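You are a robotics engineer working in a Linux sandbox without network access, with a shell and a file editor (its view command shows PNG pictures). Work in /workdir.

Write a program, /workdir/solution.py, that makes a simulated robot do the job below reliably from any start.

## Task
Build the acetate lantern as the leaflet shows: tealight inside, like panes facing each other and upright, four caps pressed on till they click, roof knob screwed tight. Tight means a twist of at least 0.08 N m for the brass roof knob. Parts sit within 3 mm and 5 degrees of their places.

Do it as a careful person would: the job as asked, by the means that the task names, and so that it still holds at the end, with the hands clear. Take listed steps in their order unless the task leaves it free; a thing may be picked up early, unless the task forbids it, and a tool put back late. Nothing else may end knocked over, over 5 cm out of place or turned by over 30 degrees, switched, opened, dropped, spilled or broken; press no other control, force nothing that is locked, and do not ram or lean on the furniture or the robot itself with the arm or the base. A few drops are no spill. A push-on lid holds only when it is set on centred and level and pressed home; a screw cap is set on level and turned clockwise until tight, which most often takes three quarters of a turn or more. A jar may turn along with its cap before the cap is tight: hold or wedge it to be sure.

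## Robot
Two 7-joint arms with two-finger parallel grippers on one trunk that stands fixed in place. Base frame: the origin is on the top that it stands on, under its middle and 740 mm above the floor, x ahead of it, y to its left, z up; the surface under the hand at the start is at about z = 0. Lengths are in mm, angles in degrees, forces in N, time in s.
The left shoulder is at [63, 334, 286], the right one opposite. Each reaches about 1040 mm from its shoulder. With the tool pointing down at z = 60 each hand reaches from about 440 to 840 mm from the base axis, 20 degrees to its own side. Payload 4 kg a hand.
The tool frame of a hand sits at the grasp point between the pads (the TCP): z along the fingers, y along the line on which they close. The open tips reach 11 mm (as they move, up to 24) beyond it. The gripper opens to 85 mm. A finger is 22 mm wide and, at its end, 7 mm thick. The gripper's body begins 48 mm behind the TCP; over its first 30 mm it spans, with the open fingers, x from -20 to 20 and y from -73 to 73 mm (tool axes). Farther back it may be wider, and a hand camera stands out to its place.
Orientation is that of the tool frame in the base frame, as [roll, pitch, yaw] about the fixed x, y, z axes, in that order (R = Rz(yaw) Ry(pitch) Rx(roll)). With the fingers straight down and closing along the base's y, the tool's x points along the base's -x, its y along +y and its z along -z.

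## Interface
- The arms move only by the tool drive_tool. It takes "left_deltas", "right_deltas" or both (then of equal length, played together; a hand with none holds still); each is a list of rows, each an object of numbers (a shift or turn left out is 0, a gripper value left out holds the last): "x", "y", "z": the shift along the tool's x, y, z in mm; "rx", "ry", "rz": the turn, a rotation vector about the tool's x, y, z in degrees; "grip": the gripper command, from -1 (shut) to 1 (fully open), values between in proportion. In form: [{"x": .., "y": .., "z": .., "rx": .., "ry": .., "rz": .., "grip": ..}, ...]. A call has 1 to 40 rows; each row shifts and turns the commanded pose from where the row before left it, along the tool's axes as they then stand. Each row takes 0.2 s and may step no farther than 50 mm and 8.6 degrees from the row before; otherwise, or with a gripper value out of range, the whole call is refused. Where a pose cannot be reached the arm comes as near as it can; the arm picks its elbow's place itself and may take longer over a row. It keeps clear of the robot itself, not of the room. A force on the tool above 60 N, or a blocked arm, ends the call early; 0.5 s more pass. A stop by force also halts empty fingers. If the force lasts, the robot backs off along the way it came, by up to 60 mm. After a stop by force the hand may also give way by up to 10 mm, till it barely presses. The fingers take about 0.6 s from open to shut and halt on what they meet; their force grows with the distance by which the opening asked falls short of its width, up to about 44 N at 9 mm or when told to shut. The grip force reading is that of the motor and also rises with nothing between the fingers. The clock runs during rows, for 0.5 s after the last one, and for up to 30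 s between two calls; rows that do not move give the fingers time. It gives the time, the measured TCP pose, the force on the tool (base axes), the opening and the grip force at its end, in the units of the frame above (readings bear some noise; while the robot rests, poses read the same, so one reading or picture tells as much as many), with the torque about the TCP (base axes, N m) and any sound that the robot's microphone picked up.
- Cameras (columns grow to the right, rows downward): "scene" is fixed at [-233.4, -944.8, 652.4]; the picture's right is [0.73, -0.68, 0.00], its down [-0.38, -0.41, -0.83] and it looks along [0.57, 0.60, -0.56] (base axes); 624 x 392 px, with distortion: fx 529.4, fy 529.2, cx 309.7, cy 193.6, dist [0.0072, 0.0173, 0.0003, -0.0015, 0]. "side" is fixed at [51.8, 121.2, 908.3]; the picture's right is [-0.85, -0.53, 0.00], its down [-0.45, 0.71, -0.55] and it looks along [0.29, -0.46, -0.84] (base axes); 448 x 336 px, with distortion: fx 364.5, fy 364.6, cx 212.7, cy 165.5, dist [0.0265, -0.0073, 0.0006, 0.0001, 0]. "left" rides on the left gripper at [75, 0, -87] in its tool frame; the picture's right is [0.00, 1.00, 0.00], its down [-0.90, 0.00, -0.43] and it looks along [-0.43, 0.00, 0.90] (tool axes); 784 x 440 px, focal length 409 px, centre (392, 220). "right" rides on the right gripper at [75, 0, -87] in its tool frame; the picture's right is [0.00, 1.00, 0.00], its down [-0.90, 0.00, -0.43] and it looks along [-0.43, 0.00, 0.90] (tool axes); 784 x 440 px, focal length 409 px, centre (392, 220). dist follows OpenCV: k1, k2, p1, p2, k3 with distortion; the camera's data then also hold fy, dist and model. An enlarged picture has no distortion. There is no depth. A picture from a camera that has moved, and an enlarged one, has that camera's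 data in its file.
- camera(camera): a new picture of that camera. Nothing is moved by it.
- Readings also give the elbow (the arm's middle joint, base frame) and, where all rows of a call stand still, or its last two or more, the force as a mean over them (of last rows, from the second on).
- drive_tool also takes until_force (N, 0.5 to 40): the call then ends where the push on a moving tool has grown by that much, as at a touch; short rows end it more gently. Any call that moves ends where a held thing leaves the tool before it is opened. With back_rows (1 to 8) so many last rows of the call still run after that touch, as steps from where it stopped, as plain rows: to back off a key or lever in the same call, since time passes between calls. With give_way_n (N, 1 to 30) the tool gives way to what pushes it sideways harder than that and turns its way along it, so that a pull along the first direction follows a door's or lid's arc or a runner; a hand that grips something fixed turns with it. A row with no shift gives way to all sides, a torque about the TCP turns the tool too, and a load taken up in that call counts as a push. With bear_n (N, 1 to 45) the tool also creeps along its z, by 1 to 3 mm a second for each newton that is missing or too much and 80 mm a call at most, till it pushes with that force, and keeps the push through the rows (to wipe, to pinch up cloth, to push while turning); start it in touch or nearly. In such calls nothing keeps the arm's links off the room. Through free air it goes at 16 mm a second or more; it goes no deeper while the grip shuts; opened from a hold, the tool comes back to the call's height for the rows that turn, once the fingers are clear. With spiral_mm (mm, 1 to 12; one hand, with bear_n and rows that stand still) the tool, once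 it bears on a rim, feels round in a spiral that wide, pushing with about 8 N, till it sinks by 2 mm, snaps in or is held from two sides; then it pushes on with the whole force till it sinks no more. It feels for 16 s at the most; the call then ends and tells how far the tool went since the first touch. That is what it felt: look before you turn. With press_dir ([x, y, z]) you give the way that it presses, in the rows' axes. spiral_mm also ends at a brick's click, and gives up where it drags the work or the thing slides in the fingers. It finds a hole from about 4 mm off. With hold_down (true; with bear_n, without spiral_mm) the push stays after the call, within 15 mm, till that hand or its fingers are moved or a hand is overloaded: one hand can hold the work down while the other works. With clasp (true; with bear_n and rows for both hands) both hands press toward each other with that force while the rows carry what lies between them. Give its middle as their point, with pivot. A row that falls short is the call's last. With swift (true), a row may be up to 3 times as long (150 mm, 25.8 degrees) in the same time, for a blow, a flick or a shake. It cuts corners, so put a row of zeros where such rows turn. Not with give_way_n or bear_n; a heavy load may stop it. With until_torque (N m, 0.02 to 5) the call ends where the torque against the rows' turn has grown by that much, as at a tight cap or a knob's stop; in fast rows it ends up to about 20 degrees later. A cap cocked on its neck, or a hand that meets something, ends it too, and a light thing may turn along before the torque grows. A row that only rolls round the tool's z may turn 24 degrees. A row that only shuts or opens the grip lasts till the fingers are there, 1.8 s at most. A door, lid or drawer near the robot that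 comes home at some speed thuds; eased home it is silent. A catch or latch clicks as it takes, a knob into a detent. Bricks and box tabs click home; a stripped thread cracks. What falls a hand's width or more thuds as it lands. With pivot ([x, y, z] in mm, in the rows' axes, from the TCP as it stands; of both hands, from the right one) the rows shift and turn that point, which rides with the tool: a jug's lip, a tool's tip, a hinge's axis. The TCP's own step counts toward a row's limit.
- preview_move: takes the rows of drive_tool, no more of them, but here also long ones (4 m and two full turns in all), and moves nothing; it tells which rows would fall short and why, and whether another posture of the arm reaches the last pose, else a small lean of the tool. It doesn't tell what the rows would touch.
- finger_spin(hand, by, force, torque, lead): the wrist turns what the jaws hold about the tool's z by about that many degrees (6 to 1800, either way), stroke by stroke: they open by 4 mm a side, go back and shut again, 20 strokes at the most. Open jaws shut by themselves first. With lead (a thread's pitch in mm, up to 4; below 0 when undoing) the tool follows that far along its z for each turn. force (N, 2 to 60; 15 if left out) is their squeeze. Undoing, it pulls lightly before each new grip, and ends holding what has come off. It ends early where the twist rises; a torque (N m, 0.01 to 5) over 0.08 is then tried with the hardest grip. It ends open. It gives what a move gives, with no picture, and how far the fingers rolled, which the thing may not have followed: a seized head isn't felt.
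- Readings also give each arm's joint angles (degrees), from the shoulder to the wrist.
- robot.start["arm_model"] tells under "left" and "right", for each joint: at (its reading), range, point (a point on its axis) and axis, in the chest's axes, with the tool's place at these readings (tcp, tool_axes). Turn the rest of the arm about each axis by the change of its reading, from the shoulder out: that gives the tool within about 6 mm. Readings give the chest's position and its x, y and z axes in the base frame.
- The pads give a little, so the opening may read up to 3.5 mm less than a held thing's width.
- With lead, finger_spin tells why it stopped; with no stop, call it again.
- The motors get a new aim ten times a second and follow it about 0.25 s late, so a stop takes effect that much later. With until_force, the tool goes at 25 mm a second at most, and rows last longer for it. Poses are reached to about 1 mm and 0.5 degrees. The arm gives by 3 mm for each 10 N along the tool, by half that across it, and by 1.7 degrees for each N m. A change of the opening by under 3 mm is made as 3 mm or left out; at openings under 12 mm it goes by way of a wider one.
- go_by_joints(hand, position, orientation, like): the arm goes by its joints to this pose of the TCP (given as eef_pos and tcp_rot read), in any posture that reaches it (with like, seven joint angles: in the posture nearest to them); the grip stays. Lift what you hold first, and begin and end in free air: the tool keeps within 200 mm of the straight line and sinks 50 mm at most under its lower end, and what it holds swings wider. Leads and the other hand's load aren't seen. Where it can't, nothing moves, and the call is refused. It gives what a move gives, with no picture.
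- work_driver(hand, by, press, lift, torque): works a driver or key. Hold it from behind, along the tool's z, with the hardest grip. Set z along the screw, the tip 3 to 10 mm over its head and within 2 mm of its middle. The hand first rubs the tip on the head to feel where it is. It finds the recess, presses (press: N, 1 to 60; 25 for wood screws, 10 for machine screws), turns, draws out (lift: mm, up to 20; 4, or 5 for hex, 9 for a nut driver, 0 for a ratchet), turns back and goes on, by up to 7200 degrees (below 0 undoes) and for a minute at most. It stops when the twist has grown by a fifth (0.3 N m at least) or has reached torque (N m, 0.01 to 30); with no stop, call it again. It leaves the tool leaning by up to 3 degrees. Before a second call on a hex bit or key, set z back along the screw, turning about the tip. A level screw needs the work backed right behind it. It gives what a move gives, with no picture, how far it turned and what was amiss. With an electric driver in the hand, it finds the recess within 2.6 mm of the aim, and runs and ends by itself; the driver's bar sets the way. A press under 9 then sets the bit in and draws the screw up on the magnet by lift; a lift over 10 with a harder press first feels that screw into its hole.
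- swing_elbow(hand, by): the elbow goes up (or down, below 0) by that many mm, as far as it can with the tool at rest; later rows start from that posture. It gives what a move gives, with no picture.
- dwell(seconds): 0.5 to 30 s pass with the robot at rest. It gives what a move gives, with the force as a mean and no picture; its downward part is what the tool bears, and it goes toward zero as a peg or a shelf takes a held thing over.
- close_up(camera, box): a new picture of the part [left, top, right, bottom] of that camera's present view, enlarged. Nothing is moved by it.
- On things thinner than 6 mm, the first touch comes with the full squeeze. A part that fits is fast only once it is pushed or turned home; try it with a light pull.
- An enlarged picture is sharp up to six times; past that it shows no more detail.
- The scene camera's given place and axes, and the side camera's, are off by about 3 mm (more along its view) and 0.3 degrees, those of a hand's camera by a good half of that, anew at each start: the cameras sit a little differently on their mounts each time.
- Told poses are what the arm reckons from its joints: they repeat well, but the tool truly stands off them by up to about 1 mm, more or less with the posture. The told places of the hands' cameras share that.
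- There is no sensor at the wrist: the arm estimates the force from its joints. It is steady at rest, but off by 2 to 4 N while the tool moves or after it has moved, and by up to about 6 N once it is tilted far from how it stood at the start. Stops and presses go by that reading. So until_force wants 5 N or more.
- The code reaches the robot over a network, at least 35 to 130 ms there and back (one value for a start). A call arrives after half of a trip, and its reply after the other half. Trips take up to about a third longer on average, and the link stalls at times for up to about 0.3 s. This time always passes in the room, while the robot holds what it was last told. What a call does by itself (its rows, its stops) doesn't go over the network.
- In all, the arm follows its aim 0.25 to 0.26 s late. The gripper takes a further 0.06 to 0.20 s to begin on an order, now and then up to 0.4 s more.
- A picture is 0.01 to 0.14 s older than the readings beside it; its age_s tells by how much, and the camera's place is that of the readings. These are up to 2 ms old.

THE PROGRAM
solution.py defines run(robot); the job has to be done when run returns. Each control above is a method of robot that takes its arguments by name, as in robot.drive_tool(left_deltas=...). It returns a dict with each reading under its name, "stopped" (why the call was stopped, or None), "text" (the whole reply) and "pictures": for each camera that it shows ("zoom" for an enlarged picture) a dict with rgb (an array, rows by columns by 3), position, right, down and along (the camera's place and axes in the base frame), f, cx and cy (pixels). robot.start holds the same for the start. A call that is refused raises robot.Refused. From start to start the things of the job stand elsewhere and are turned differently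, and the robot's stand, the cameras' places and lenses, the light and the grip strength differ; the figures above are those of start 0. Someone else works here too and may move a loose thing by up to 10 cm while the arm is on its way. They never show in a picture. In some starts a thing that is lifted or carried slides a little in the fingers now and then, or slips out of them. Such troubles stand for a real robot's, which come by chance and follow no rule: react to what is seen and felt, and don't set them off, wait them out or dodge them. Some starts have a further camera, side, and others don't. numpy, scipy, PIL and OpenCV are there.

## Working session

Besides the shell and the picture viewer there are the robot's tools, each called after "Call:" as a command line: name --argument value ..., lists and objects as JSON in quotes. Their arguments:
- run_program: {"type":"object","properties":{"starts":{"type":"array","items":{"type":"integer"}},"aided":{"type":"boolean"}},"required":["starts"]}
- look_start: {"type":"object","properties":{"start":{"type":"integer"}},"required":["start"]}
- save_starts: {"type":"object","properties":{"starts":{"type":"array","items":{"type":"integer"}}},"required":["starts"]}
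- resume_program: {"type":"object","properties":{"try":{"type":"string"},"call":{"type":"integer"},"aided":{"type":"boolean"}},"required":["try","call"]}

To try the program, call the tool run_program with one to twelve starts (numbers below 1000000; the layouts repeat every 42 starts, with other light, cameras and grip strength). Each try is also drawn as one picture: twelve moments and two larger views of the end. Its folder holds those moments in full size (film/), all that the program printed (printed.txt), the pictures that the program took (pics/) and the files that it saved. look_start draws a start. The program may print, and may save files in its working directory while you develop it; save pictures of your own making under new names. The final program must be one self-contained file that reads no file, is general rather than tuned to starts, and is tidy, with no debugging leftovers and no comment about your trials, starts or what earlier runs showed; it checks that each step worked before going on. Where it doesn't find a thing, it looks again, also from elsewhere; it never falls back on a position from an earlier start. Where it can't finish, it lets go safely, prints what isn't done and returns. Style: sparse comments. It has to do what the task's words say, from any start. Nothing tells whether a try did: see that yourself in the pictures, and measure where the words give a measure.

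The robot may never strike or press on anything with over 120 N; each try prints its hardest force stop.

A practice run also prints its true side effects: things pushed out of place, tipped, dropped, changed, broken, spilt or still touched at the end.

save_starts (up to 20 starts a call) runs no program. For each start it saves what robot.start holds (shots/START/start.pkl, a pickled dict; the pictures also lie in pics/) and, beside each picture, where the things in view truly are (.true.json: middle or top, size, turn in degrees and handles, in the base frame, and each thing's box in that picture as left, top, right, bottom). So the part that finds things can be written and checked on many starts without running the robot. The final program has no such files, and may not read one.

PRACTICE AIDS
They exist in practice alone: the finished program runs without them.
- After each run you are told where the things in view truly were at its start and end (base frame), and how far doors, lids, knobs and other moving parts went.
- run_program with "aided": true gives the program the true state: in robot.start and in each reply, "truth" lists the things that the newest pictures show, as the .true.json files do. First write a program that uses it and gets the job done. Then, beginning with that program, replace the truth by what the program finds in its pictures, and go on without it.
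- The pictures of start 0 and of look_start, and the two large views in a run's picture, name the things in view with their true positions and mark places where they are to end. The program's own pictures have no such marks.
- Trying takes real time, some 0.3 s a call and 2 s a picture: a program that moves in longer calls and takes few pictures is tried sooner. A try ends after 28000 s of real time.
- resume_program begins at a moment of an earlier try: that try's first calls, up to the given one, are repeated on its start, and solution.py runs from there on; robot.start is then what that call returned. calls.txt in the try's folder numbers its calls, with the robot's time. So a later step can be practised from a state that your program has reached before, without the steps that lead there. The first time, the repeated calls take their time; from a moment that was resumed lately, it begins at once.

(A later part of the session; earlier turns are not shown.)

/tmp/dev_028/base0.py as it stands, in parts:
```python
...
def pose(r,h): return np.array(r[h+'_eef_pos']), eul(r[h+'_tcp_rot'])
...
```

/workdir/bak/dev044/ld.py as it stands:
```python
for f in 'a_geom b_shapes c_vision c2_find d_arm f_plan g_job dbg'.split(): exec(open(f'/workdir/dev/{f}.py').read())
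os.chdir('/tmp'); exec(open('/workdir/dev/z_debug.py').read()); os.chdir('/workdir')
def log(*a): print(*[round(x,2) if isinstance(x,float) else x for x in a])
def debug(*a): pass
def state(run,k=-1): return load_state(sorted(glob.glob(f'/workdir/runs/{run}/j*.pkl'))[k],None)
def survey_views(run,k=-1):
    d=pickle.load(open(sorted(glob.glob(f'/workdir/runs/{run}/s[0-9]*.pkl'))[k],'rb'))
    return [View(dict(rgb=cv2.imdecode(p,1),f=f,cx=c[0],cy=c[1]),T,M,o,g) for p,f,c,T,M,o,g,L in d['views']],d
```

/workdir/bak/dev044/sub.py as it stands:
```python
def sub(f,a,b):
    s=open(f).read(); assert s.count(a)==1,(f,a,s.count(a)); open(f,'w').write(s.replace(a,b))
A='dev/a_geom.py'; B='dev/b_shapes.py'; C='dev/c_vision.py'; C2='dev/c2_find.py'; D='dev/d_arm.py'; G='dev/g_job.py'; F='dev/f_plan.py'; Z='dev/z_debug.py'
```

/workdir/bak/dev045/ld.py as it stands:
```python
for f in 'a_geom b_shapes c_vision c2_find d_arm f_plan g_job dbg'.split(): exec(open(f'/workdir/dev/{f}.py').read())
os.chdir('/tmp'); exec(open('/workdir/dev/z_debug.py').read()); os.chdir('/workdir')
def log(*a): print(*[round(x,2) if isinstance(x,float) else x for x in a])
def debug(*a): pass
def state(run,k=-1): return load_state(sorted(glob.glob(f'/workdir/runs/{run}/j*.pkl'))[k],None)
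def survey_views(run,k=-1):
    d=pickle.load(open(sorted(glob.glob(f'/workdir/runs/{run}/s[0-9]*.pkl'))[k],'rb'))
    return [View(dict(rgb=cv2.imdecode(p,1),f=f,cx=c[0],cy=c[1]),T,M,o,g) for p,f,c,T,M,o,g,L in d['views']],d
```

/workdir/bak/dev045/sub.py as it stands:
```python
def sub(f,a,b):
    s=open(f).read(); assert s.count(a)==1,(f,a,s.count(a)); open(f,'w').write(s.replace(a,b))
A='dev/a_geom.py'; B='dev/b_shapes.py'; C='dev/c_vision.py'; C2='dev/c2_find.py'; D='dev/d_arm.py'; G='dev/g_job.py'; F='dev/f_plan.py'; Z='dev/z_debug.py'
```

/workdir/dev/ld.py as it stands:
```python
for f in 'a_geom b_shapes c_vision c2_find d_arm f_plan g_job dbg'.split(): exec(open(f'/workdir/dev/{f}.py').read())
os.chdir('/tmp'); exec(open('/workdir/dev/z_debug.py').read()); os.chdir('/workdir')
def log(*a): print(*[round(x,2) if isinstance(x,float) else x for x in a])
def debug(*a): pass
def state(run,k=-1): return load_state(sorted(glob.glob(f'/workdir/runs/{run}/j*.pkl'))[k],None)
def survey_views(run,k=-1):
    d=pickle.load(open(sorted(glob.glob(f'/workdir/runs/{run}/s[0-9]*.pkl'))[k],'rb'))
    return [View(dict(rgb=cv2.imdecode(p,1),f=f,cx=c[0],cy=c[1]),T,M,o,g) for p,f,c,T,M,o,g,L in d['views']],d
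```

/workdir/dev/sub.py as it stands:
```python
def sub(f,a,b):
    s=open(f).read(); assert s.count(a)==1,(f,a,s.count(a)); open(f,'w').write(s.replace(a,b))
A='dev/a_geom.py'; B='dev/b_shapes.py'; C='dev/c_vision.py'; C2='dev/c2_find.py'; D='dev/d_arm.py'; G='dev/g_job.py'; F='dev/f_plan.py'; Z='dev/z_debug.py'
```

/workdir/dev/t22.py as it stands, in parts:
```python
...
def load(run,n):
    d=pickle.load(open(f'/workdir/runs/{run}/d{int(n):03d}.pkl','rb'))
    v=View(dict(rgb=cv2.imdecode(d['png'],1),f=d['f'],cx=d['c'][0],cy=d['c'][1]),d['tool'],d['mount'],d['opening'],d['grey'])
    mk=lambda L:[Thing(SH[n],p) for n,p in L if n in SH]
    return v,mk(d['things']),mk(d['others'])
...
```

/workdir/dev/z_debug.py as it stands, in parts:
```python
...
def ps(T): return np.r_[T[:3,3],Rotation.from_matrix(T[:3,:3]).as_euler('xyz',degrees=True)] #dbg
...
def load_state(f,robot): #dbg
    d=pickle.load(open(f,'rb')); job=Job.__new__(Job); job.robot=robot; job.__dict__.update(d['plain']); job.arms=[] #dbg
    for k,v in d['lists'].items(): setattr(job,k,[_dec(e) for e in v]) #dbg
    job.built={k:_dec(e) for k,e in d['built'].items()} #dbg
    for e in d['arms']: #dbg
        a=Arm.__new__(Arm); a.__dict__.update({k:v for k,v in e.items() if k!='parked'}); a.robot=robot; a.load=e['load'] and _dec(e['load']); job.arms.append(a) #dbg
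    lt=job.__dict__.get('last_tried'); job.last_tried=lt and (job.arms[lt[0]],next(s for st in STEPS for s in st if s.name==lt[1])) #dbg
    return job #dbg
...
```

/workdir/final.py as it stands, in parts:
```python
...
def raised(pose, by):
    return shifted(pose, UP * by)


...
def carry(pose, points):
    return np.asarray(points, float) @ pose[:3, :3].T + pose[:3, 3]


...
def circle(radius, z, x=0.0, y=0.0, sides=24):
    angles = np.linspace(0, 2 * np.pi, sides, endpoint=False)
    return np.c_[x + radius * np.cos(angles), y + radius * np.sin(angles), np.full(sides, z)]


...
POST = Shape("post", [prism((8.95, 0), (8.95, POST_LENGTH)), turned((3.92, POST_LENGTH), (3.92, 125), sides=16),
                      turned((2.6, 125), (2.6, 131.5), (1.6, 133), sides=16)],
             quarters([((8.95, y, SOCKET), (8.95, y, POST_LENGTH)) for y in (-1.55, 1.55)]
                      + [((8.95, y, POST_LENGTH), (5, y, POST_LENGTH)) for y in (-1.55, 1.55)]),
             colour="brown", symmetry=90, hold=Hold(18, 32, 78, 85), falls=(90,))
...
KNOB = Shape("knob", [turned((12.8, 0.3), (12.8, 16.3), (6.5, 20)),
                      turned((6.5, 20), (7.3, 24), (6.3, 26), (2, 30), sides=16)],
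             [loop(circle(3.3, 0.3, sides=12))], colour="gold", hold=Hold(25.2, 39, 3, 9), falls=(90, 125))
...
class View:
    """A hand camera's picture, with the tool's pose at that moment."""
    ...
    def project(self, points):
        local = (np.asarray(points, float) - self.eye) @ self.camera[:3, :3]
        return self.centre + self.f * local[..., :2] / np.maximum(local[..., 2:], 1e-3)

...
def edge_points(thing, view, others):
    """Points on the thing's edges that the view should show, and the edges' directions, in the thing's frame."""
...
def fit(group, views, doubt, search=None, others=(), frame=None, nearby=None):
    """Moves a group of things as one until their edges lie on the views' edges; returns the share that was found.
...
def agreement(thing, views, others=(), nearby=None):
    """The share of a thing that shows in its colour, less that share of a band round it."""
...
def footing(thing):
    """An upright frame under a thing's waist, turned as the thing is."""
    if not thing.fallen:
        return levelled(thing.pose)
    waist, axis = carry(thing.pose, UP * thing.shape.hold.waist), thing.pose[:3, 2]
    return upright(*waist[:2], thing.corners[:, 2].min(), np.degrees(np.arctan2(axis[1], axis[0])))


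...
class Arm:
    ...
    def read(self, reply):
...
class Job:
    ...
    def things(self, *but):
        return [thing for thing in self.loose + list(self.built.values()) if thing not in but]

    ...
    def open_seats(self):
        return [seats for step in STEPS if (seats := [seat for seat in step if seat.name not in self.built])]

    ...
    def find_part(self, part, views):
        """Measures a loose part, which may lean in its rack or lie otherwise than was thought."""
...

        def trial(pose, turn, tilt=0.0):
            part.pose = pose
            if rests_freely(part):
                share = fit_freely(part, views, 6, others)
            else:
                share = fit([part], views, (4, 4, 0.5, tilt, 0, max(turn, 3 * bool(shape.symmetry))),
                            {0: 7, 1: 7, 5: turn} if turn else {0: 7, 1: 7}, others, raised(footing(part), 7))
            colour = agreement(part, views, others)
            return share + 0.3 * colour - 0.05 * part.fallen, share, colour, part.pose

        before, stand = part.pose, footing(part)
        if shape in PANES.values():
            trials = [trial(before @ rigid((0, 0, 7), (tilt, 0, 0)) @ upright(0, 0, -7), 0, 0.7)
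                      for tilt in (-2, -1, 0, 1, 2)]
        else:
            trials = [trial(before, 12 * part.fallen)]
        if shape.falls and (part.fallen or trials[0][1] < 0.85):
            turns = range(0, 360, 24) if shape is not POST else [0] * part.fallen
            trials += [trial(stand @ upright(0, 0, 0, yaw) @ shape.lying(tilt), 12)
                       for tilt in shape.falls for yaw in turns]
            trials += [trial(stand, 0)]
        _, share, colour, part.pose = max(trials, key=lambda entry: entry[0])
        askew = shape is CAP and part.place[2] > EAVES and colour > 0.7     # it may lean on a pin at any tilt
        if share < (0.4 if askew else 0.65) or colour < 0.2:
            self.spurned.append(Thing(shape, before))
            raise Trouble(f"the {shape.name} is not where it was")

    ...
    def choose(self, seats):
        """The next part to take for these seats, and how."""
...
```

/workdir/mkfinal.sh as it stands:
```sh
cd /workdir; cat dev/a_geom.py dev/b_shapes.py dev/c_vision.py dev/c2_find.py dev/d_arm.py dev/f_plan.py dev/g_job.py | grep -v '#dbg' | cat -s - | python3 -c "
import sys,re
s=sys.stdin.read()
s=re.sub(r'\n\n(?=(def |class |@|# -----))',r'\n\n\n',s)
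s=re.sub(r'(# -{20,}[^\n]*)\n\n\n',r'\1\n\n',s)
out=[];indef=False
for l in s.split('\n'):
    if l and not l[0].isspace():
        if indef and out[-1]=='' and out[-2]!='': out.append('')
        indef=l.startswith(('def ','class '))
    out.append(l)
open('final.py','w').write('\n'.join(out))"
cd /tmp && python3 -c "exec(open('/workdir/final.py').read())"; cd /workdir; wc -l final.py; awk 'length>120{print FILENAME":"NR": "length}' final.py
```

View /tmp/m.png

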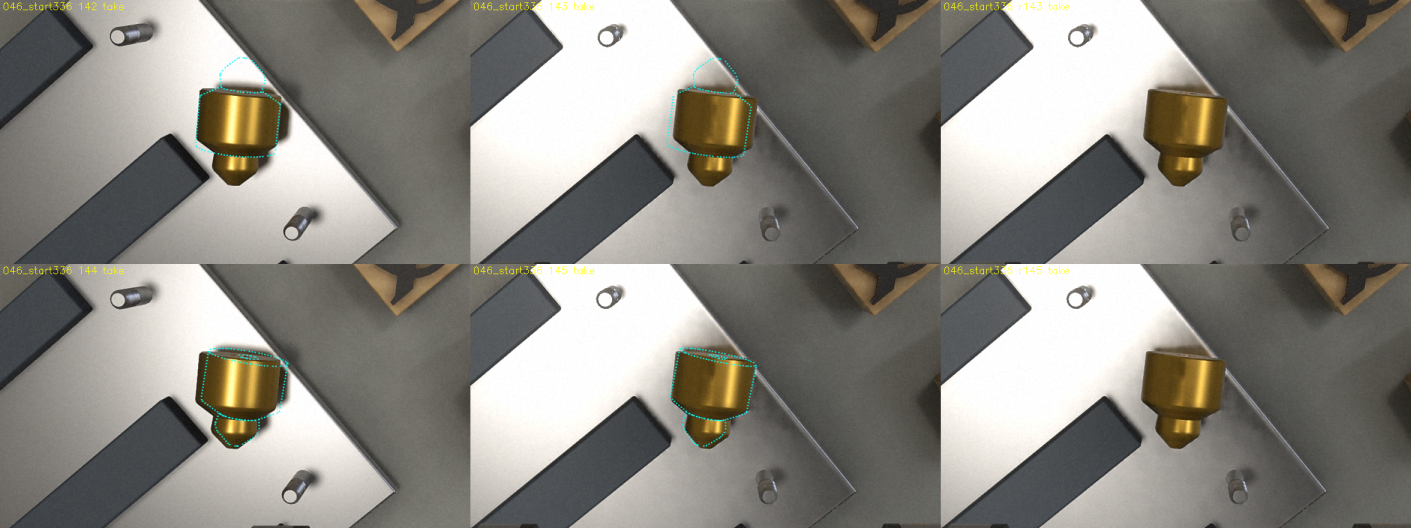

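```bash
cd /workdir; cat > /tmp/e.py <<'E'
exec(open('dev/sub.py').read())
sub(G,'''            trials = [trial(before, 12 * part.fallen)]
''','''            trials = [trial(before, 12 * part.fallen)]
        if part.fallen and shape is not POST and trials[0][1] < 0.65:
            # it may have landed on something flat
            trials += [trial(raised(before, lift), 12) for lift in (3, 6, 9, 12)]
''')
E
python3 /tmp/e.py; cat > dev/t31.py <<'E'
exec(open('/workdir/dev/ld.py').read())
def debug(tag,views,things,others,*a): print(tag,*a,ps(things[0].pose))
def V(run,n):
    d=pickle.load(open(f'/workdir/runs/{run}/d{n:03d}.pkl','rb'))
    return View(dict(rgb=cv2.imdecode(d['png'],1),f=d['f'],cx=d['c'][0],cy=d['c'][1]),d['tool'],d['mount'],d['opening'],d['grey'])
for run,t,ns in (('046_start336',1146.1,(142,143)),('046_start336',1308.0,(144,145)),('046_start336',1448.7,(146,147)),('046_start336',1766.7,(149,150)),('044_start326',1270.5,None)):
    job=load_state(min(glob.glob(f'/workdir/runs/{run}/j*.pkl'),key=lambda f:abs(float(os.path.basename(f)[1:-4])-t)),None)
    k=[x for x in job.loose if x.shape is KNOB][0]
    try: job.find_part(k,[V(run,n) for n in ns] if ns else [V('045_start326',n) for n in (1,2)]); print('ok')
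    except Trouble as e: print(e)
E
python3 dev/t31.py
```

```text
take 0.6591549295774648 0.8916949728626435 [-11.81   4.89  -0.8    6.34  -0.    -0.  ] [0.88 0.82 0.81 0.8  0.63] [ 288.69  197.     24.61 -133.83   90.      0.  ]
ok
take 0.66189111747851 0.9243748212067863 [-7.47  3.14 -0.69  6.72 -0.   -0.  ] [0.89 0.87 0.87 0.8  0.7 ] [ 289.11  198.44   20.27 -134.11   90.      0.  ]
ok
take 0.2585034013605442 0.8692437148299006 [  13.57    2.31   15.45  180.    -55.   -180.  ] [0.52 0.5  0.5  0.5  0.49] [412.85 259.     0.1   -0.    -0.   -90.82]
the knob is not where it was
take 0.5300546448087432 0.47619259706430167 [  5.73  -3.6    5.34 -13.33 -35.     0.  ] [0.62 0.6  0.56 0.54 0.51] [233.03 434.42  12.32  89.75  90.     0.  ]
the knob is not where it was
take 0.6884615384615385 0.945679012345679 [ 1.29  0.1  -1.32 -0.6  -0.    0.  ] [0.92 0.92 0.8  0.78 0.68] [ 201.23 -424.83   11.42   74.61   90.      0.  ]
ok
```

```bash
cd /workdir; cat >> dev/t31.py <<'E'
out=[]
for ns,t in (((142,143),1146.1),((144,145),1308.0)):
    job=load_state(min(glob.glob(f'/workdir/runs/046_start336/j*.pkl'),key=lambda f:abs(float(os.path.basename(f)[1:-4])-t)),None)
    k=[x for x in job.loose if x.shape is KNOB][0]; p0=k.pose; vs=[V('046_start336',n) for n in ns]
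    for lift in range(0,16,2):
        k.pose=raised(p0,lift); s=fit([k],vs,(4,4,0.5,0,0,12),{0:7,1:7,5:12},[],raised(footing(k),7)); print(lift,round(s,2),round(agreement(k,vs),2),ps(k.pose))
    k.pose=raised(p0,9); s=fit([k],vs,(4,4,3,0,0,12),{0:7,1:7,5:12},[],raised(footing(k),7)); print('free',round(s,2),ps(k.pose))
    for v in vs:
        im=v.rgb.copy()
        for q in v.project(carry(k.pose,edge_points(k,v,[])[0])): cv2.circle(im,tuple(int(x) for x in q),1,(0,255,255),-1)
        out.append(im[60:340,280:560])
cv2.imwrite('/tmp/m.png',np.hstack(out)[...,::-1])
E
python3 dev/t31.py | tail -18
```

```text
0 0.41 0.83 [ 288.51  199.49   13.11 -138.83   90.      0.  ]
2 0.5 0.86 [ 288.91  198.8    15.52 -134.52   90.      0.  ]
4 0.58 0.93 [ 288.89  198.89   18.5  -134.55   90.      0.  ]
6 0.59 0.91 [ 289.19  198.39   19.19 -134.16   90.      0.  ]
8 0.59 0.91 [ 289.14  198.18   20.47 -134.74   90.      0.  ]
10 0.61 0.91 [ 288.9   197.65   22.55 -134.35   90.      0.  ]
12 0.66 0.89 [ 288.69  197.     24.61 -133.83   90.      0.  ]
14 0.66 0.88 [ 288.92  196.75   26.74 -134.4    90.      0.  ]
free 0.6 [ 289.14  198.22   20.18 -134.64   90.      0.  ]
0 0.46 0.82 [ 288.63  199.38   12.98 -137.91   90.      0.  ]
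2 0.54 0.87 [ 288.72  199.54   15.63 -137.5    90.      0.  ]
4 0.59 0.94 [ 288.97  198.99   19.22 -134.93   90.      0.  ]
6 0.66 0.92 [ 289.11  198.44   20.27 -134.11   90.      0.  ]
8 0.66 0.93 [ 289.12  198.28   21.02 -133.81   90.      0.  ]
10 0.68 0.93 [ 289.17  198.09   22.21 -134.54   90.      0.  ]
12 0.65 0.91 [ 289.16  197.59   24.3  -134.35   90.      0.  ]
14 0.63 0.89 [ 289.18  196.99   26.92 -134.28   90.      0.  ]
free 0.65 [ 289.11  198.24   21.19 -133.81   90.      0.  ]
```

View /tmp/m.png

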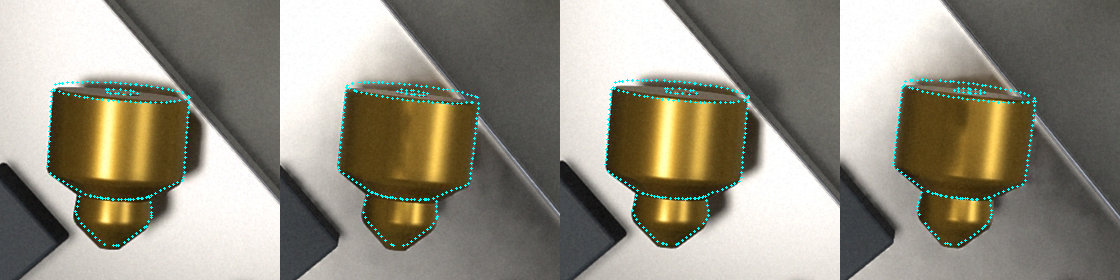

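```bash
cd /workdir; cat > /tmp/e.py <<'E'
exec(open('dev/sub.py').read())
sub(G,'''            trials += [trial(raised(before, lift), 12) for lift in (3, 6, 9, 12)]
''','''            trials += [trial(raised(before, lift), 12, rise=3) for lift in (4, 9)]
''')
sub(G,"def trial(pose, turn, tilt=0.0):","def trial(pose, turn, tilt=0.0, rise=0.5):")
sub(G,"(4, 4, 0.5, tilt, 0, max(turn, 3 * bool(shape.symmetry)))","(4, 4, rise, tilt, 0, max(turn, 3 * bool(shape.symmetry)))")
sub(G,"        if share < (0.4 if askew else 0.65) or colour < 0.2:","        if share < (0.4 if askew else 0.57 if part.fallen and colour > 0.85 else 0.65) or colour < 0.2:")
E
python3 /tmp/e.py; sed -i '/^out=\[\]/,$d' dev/t31.py; cat >> dev/t31.py <<'E'
job=load_state(min(glob.glob(f'/workdir/runs/046_start336/j*.pkl'),key=lambda f:abs(float(os.path.basename(f)[1:-4])-1146.1)),None)
k=[x for x in job.loose if x.shape is KNOB][0]; job.find_part(k,[V('046_start336',n) for n in (142,143)])
p=job.choose(job.open_seats()[0]); print(p.arm.name,p.cost,p.hold,ps(p.source.pose@p.grasp))
E
python3 dev/t31.py; sh mkfinal.sh; cp final.py solution.py; cp -r dev bak/dev047; grep -n -i "dbg\|log(\|debug\|open(\|pickle\|truth\|import" solution.py; grep -n "#" solution.py | grep -v "# ---" | cut -c1-170
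```

```text
take 0.6107954545454546 0.927865744653585 [-7.62  3.67 -0.24  5.33 -0.   -0.  ] [0.84 0.82 0.63 0.62 0.62] [ 289.04  198.3    20.42 -134.85   90.      0.  ]
ok
take 0.66 0.931402426429191 [-8.49  3.23 -0.71  6.49 -0.   -0.  ] [0.89 0.88 0.7  0.66 0.66] [ 289.07  198.36   21.29 -134.34   90.      0.  ]
ok
take 0.2585034013605442 0.8692437148299006 [  13.57    2.31   15.45  180.    -55.   -180.  ] [0.52 0.51 0.5  0.5  0.48] [412.85 259.     0.1   -0.    -0.   -90.82]
the knob is not where it was
take 0.5300546448087432 0.47619259706430167 [  5.73  -3.6    5.34 -13.33 -35.     0.  ] [0.62 0.6  0.56 0.54 0.51] [233.03 434.42  12.32  89.75  90.     0.  ]
the knob is not where it was
take 0.6884615384615385 0.945679012345679 [ 1.29  0.1  -1.32 -0.6  -0.    0.  ] [0.92 0.92 0.8  0.78 0.68] [ 201.23 -424.83   11.42   74.61   90.      0.  ]
ok
take 0.6107954545454546 0.927865744653585 [-7.62  3.67 -0.24  5.33 -0.   -0.  ] [0.84 0.82 0.63 0.62 0.62] [ 289.04  198.3    20.42 -134.85   90.      0.  ]
right 20.082676112279117 Hold(width=np.float64(25.600000000000023), opening=np.float64(41.60000000000002), tips=1.5, waist=0.0, offset=0.0) [281.41 205.96  34.92 180.   -15.   -45.15]
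1861 final.py
5:import collections
6:import contextlib
7:import functools
8:import itertools
9:import re
11:import cv2
12:import numpy as np
13:from scipy.optimize import linear_sum_assignment
14:from scipy.spatial.transform import Rotation
508:    level = np.log(np.vstack([view.smooth[::4, ::4].reshape(-1, 3) for view in views]) + 4)
517:    level = np.log(view.smooth + 4) - view.grey
192:        self.falls = falls          # the tilts at which it can lie
210:# how a part is gripped: its width there, the opening for the way down, the height of the finger tips,
211:# the height at which it is gripped when it has fallen over, and how far the grip is from its axis
250:PITCH = 48.0            # posts and panes stand this far from the lantern's middle
251:DECK = 25.0             # top of the base
252:SOCKET = 12.0           # depth of a post's socket
253:POST_LENGTH = 114.0     # without its pin
291:# what a rack holds, its slots, and the least merit of a find in one
295:UPPER_ARM = Shape("upper arm", [turned((73, 240), (73, 720), sides=12)])     # with the room that the arms keep apart
308:# the hand camera in the tool frame: columns are the picture's right, its down and the view
434:    doubt, total = np.r_[doubt, 0.7] + 1e-4, np.zeros(7)     # the last is how far bright spreads into dark (px)
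482:            # points along one edge err alike, so together they count for no more than a few dozen
497:# against the table's grey: the range of a colour's hue (degrees) and of its strength
579:    # the fingers will square a lying post, so its roll is left out
785:        self.load, self.held = None, None       # what the fingers hold, and its pose in the tool's frame
786:        self.origin, self.setbacks = None, 0    # where the load was taken, and how often it has failed since
1208:# depth: how far a part goes down from where it would touch its guides' rims; play: how high it may read when home
1210:POST_SPREAD = 0.2       # posts go this far outward in their sockets, which leaves the panes more room
1215:SURE = 0.78             # a find of less merit has to hold its own against all ways in which the part may lie
1216:TABLE, SAG = -0.5, 1.2      # where the arms reckon the table to be, and how far a part sinks as it is gripped
1248:        # a picture tells a small part's height poorly
1293:            # lower down the pins have shoulders, which leave less room than their tips
1364:        self.spurned, self.shunned = [], []     # finds that were not borne out, and tool poses that failed
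1535:            # it may have landed on something flat
1543:        askew = shape is CAP and part.place[2] > EAVES and colour > 0.7     # it may lean on a pin at any tilt
1586:            # a part slides straight down: a guess that also needs a shift only follows the camera's ray
```

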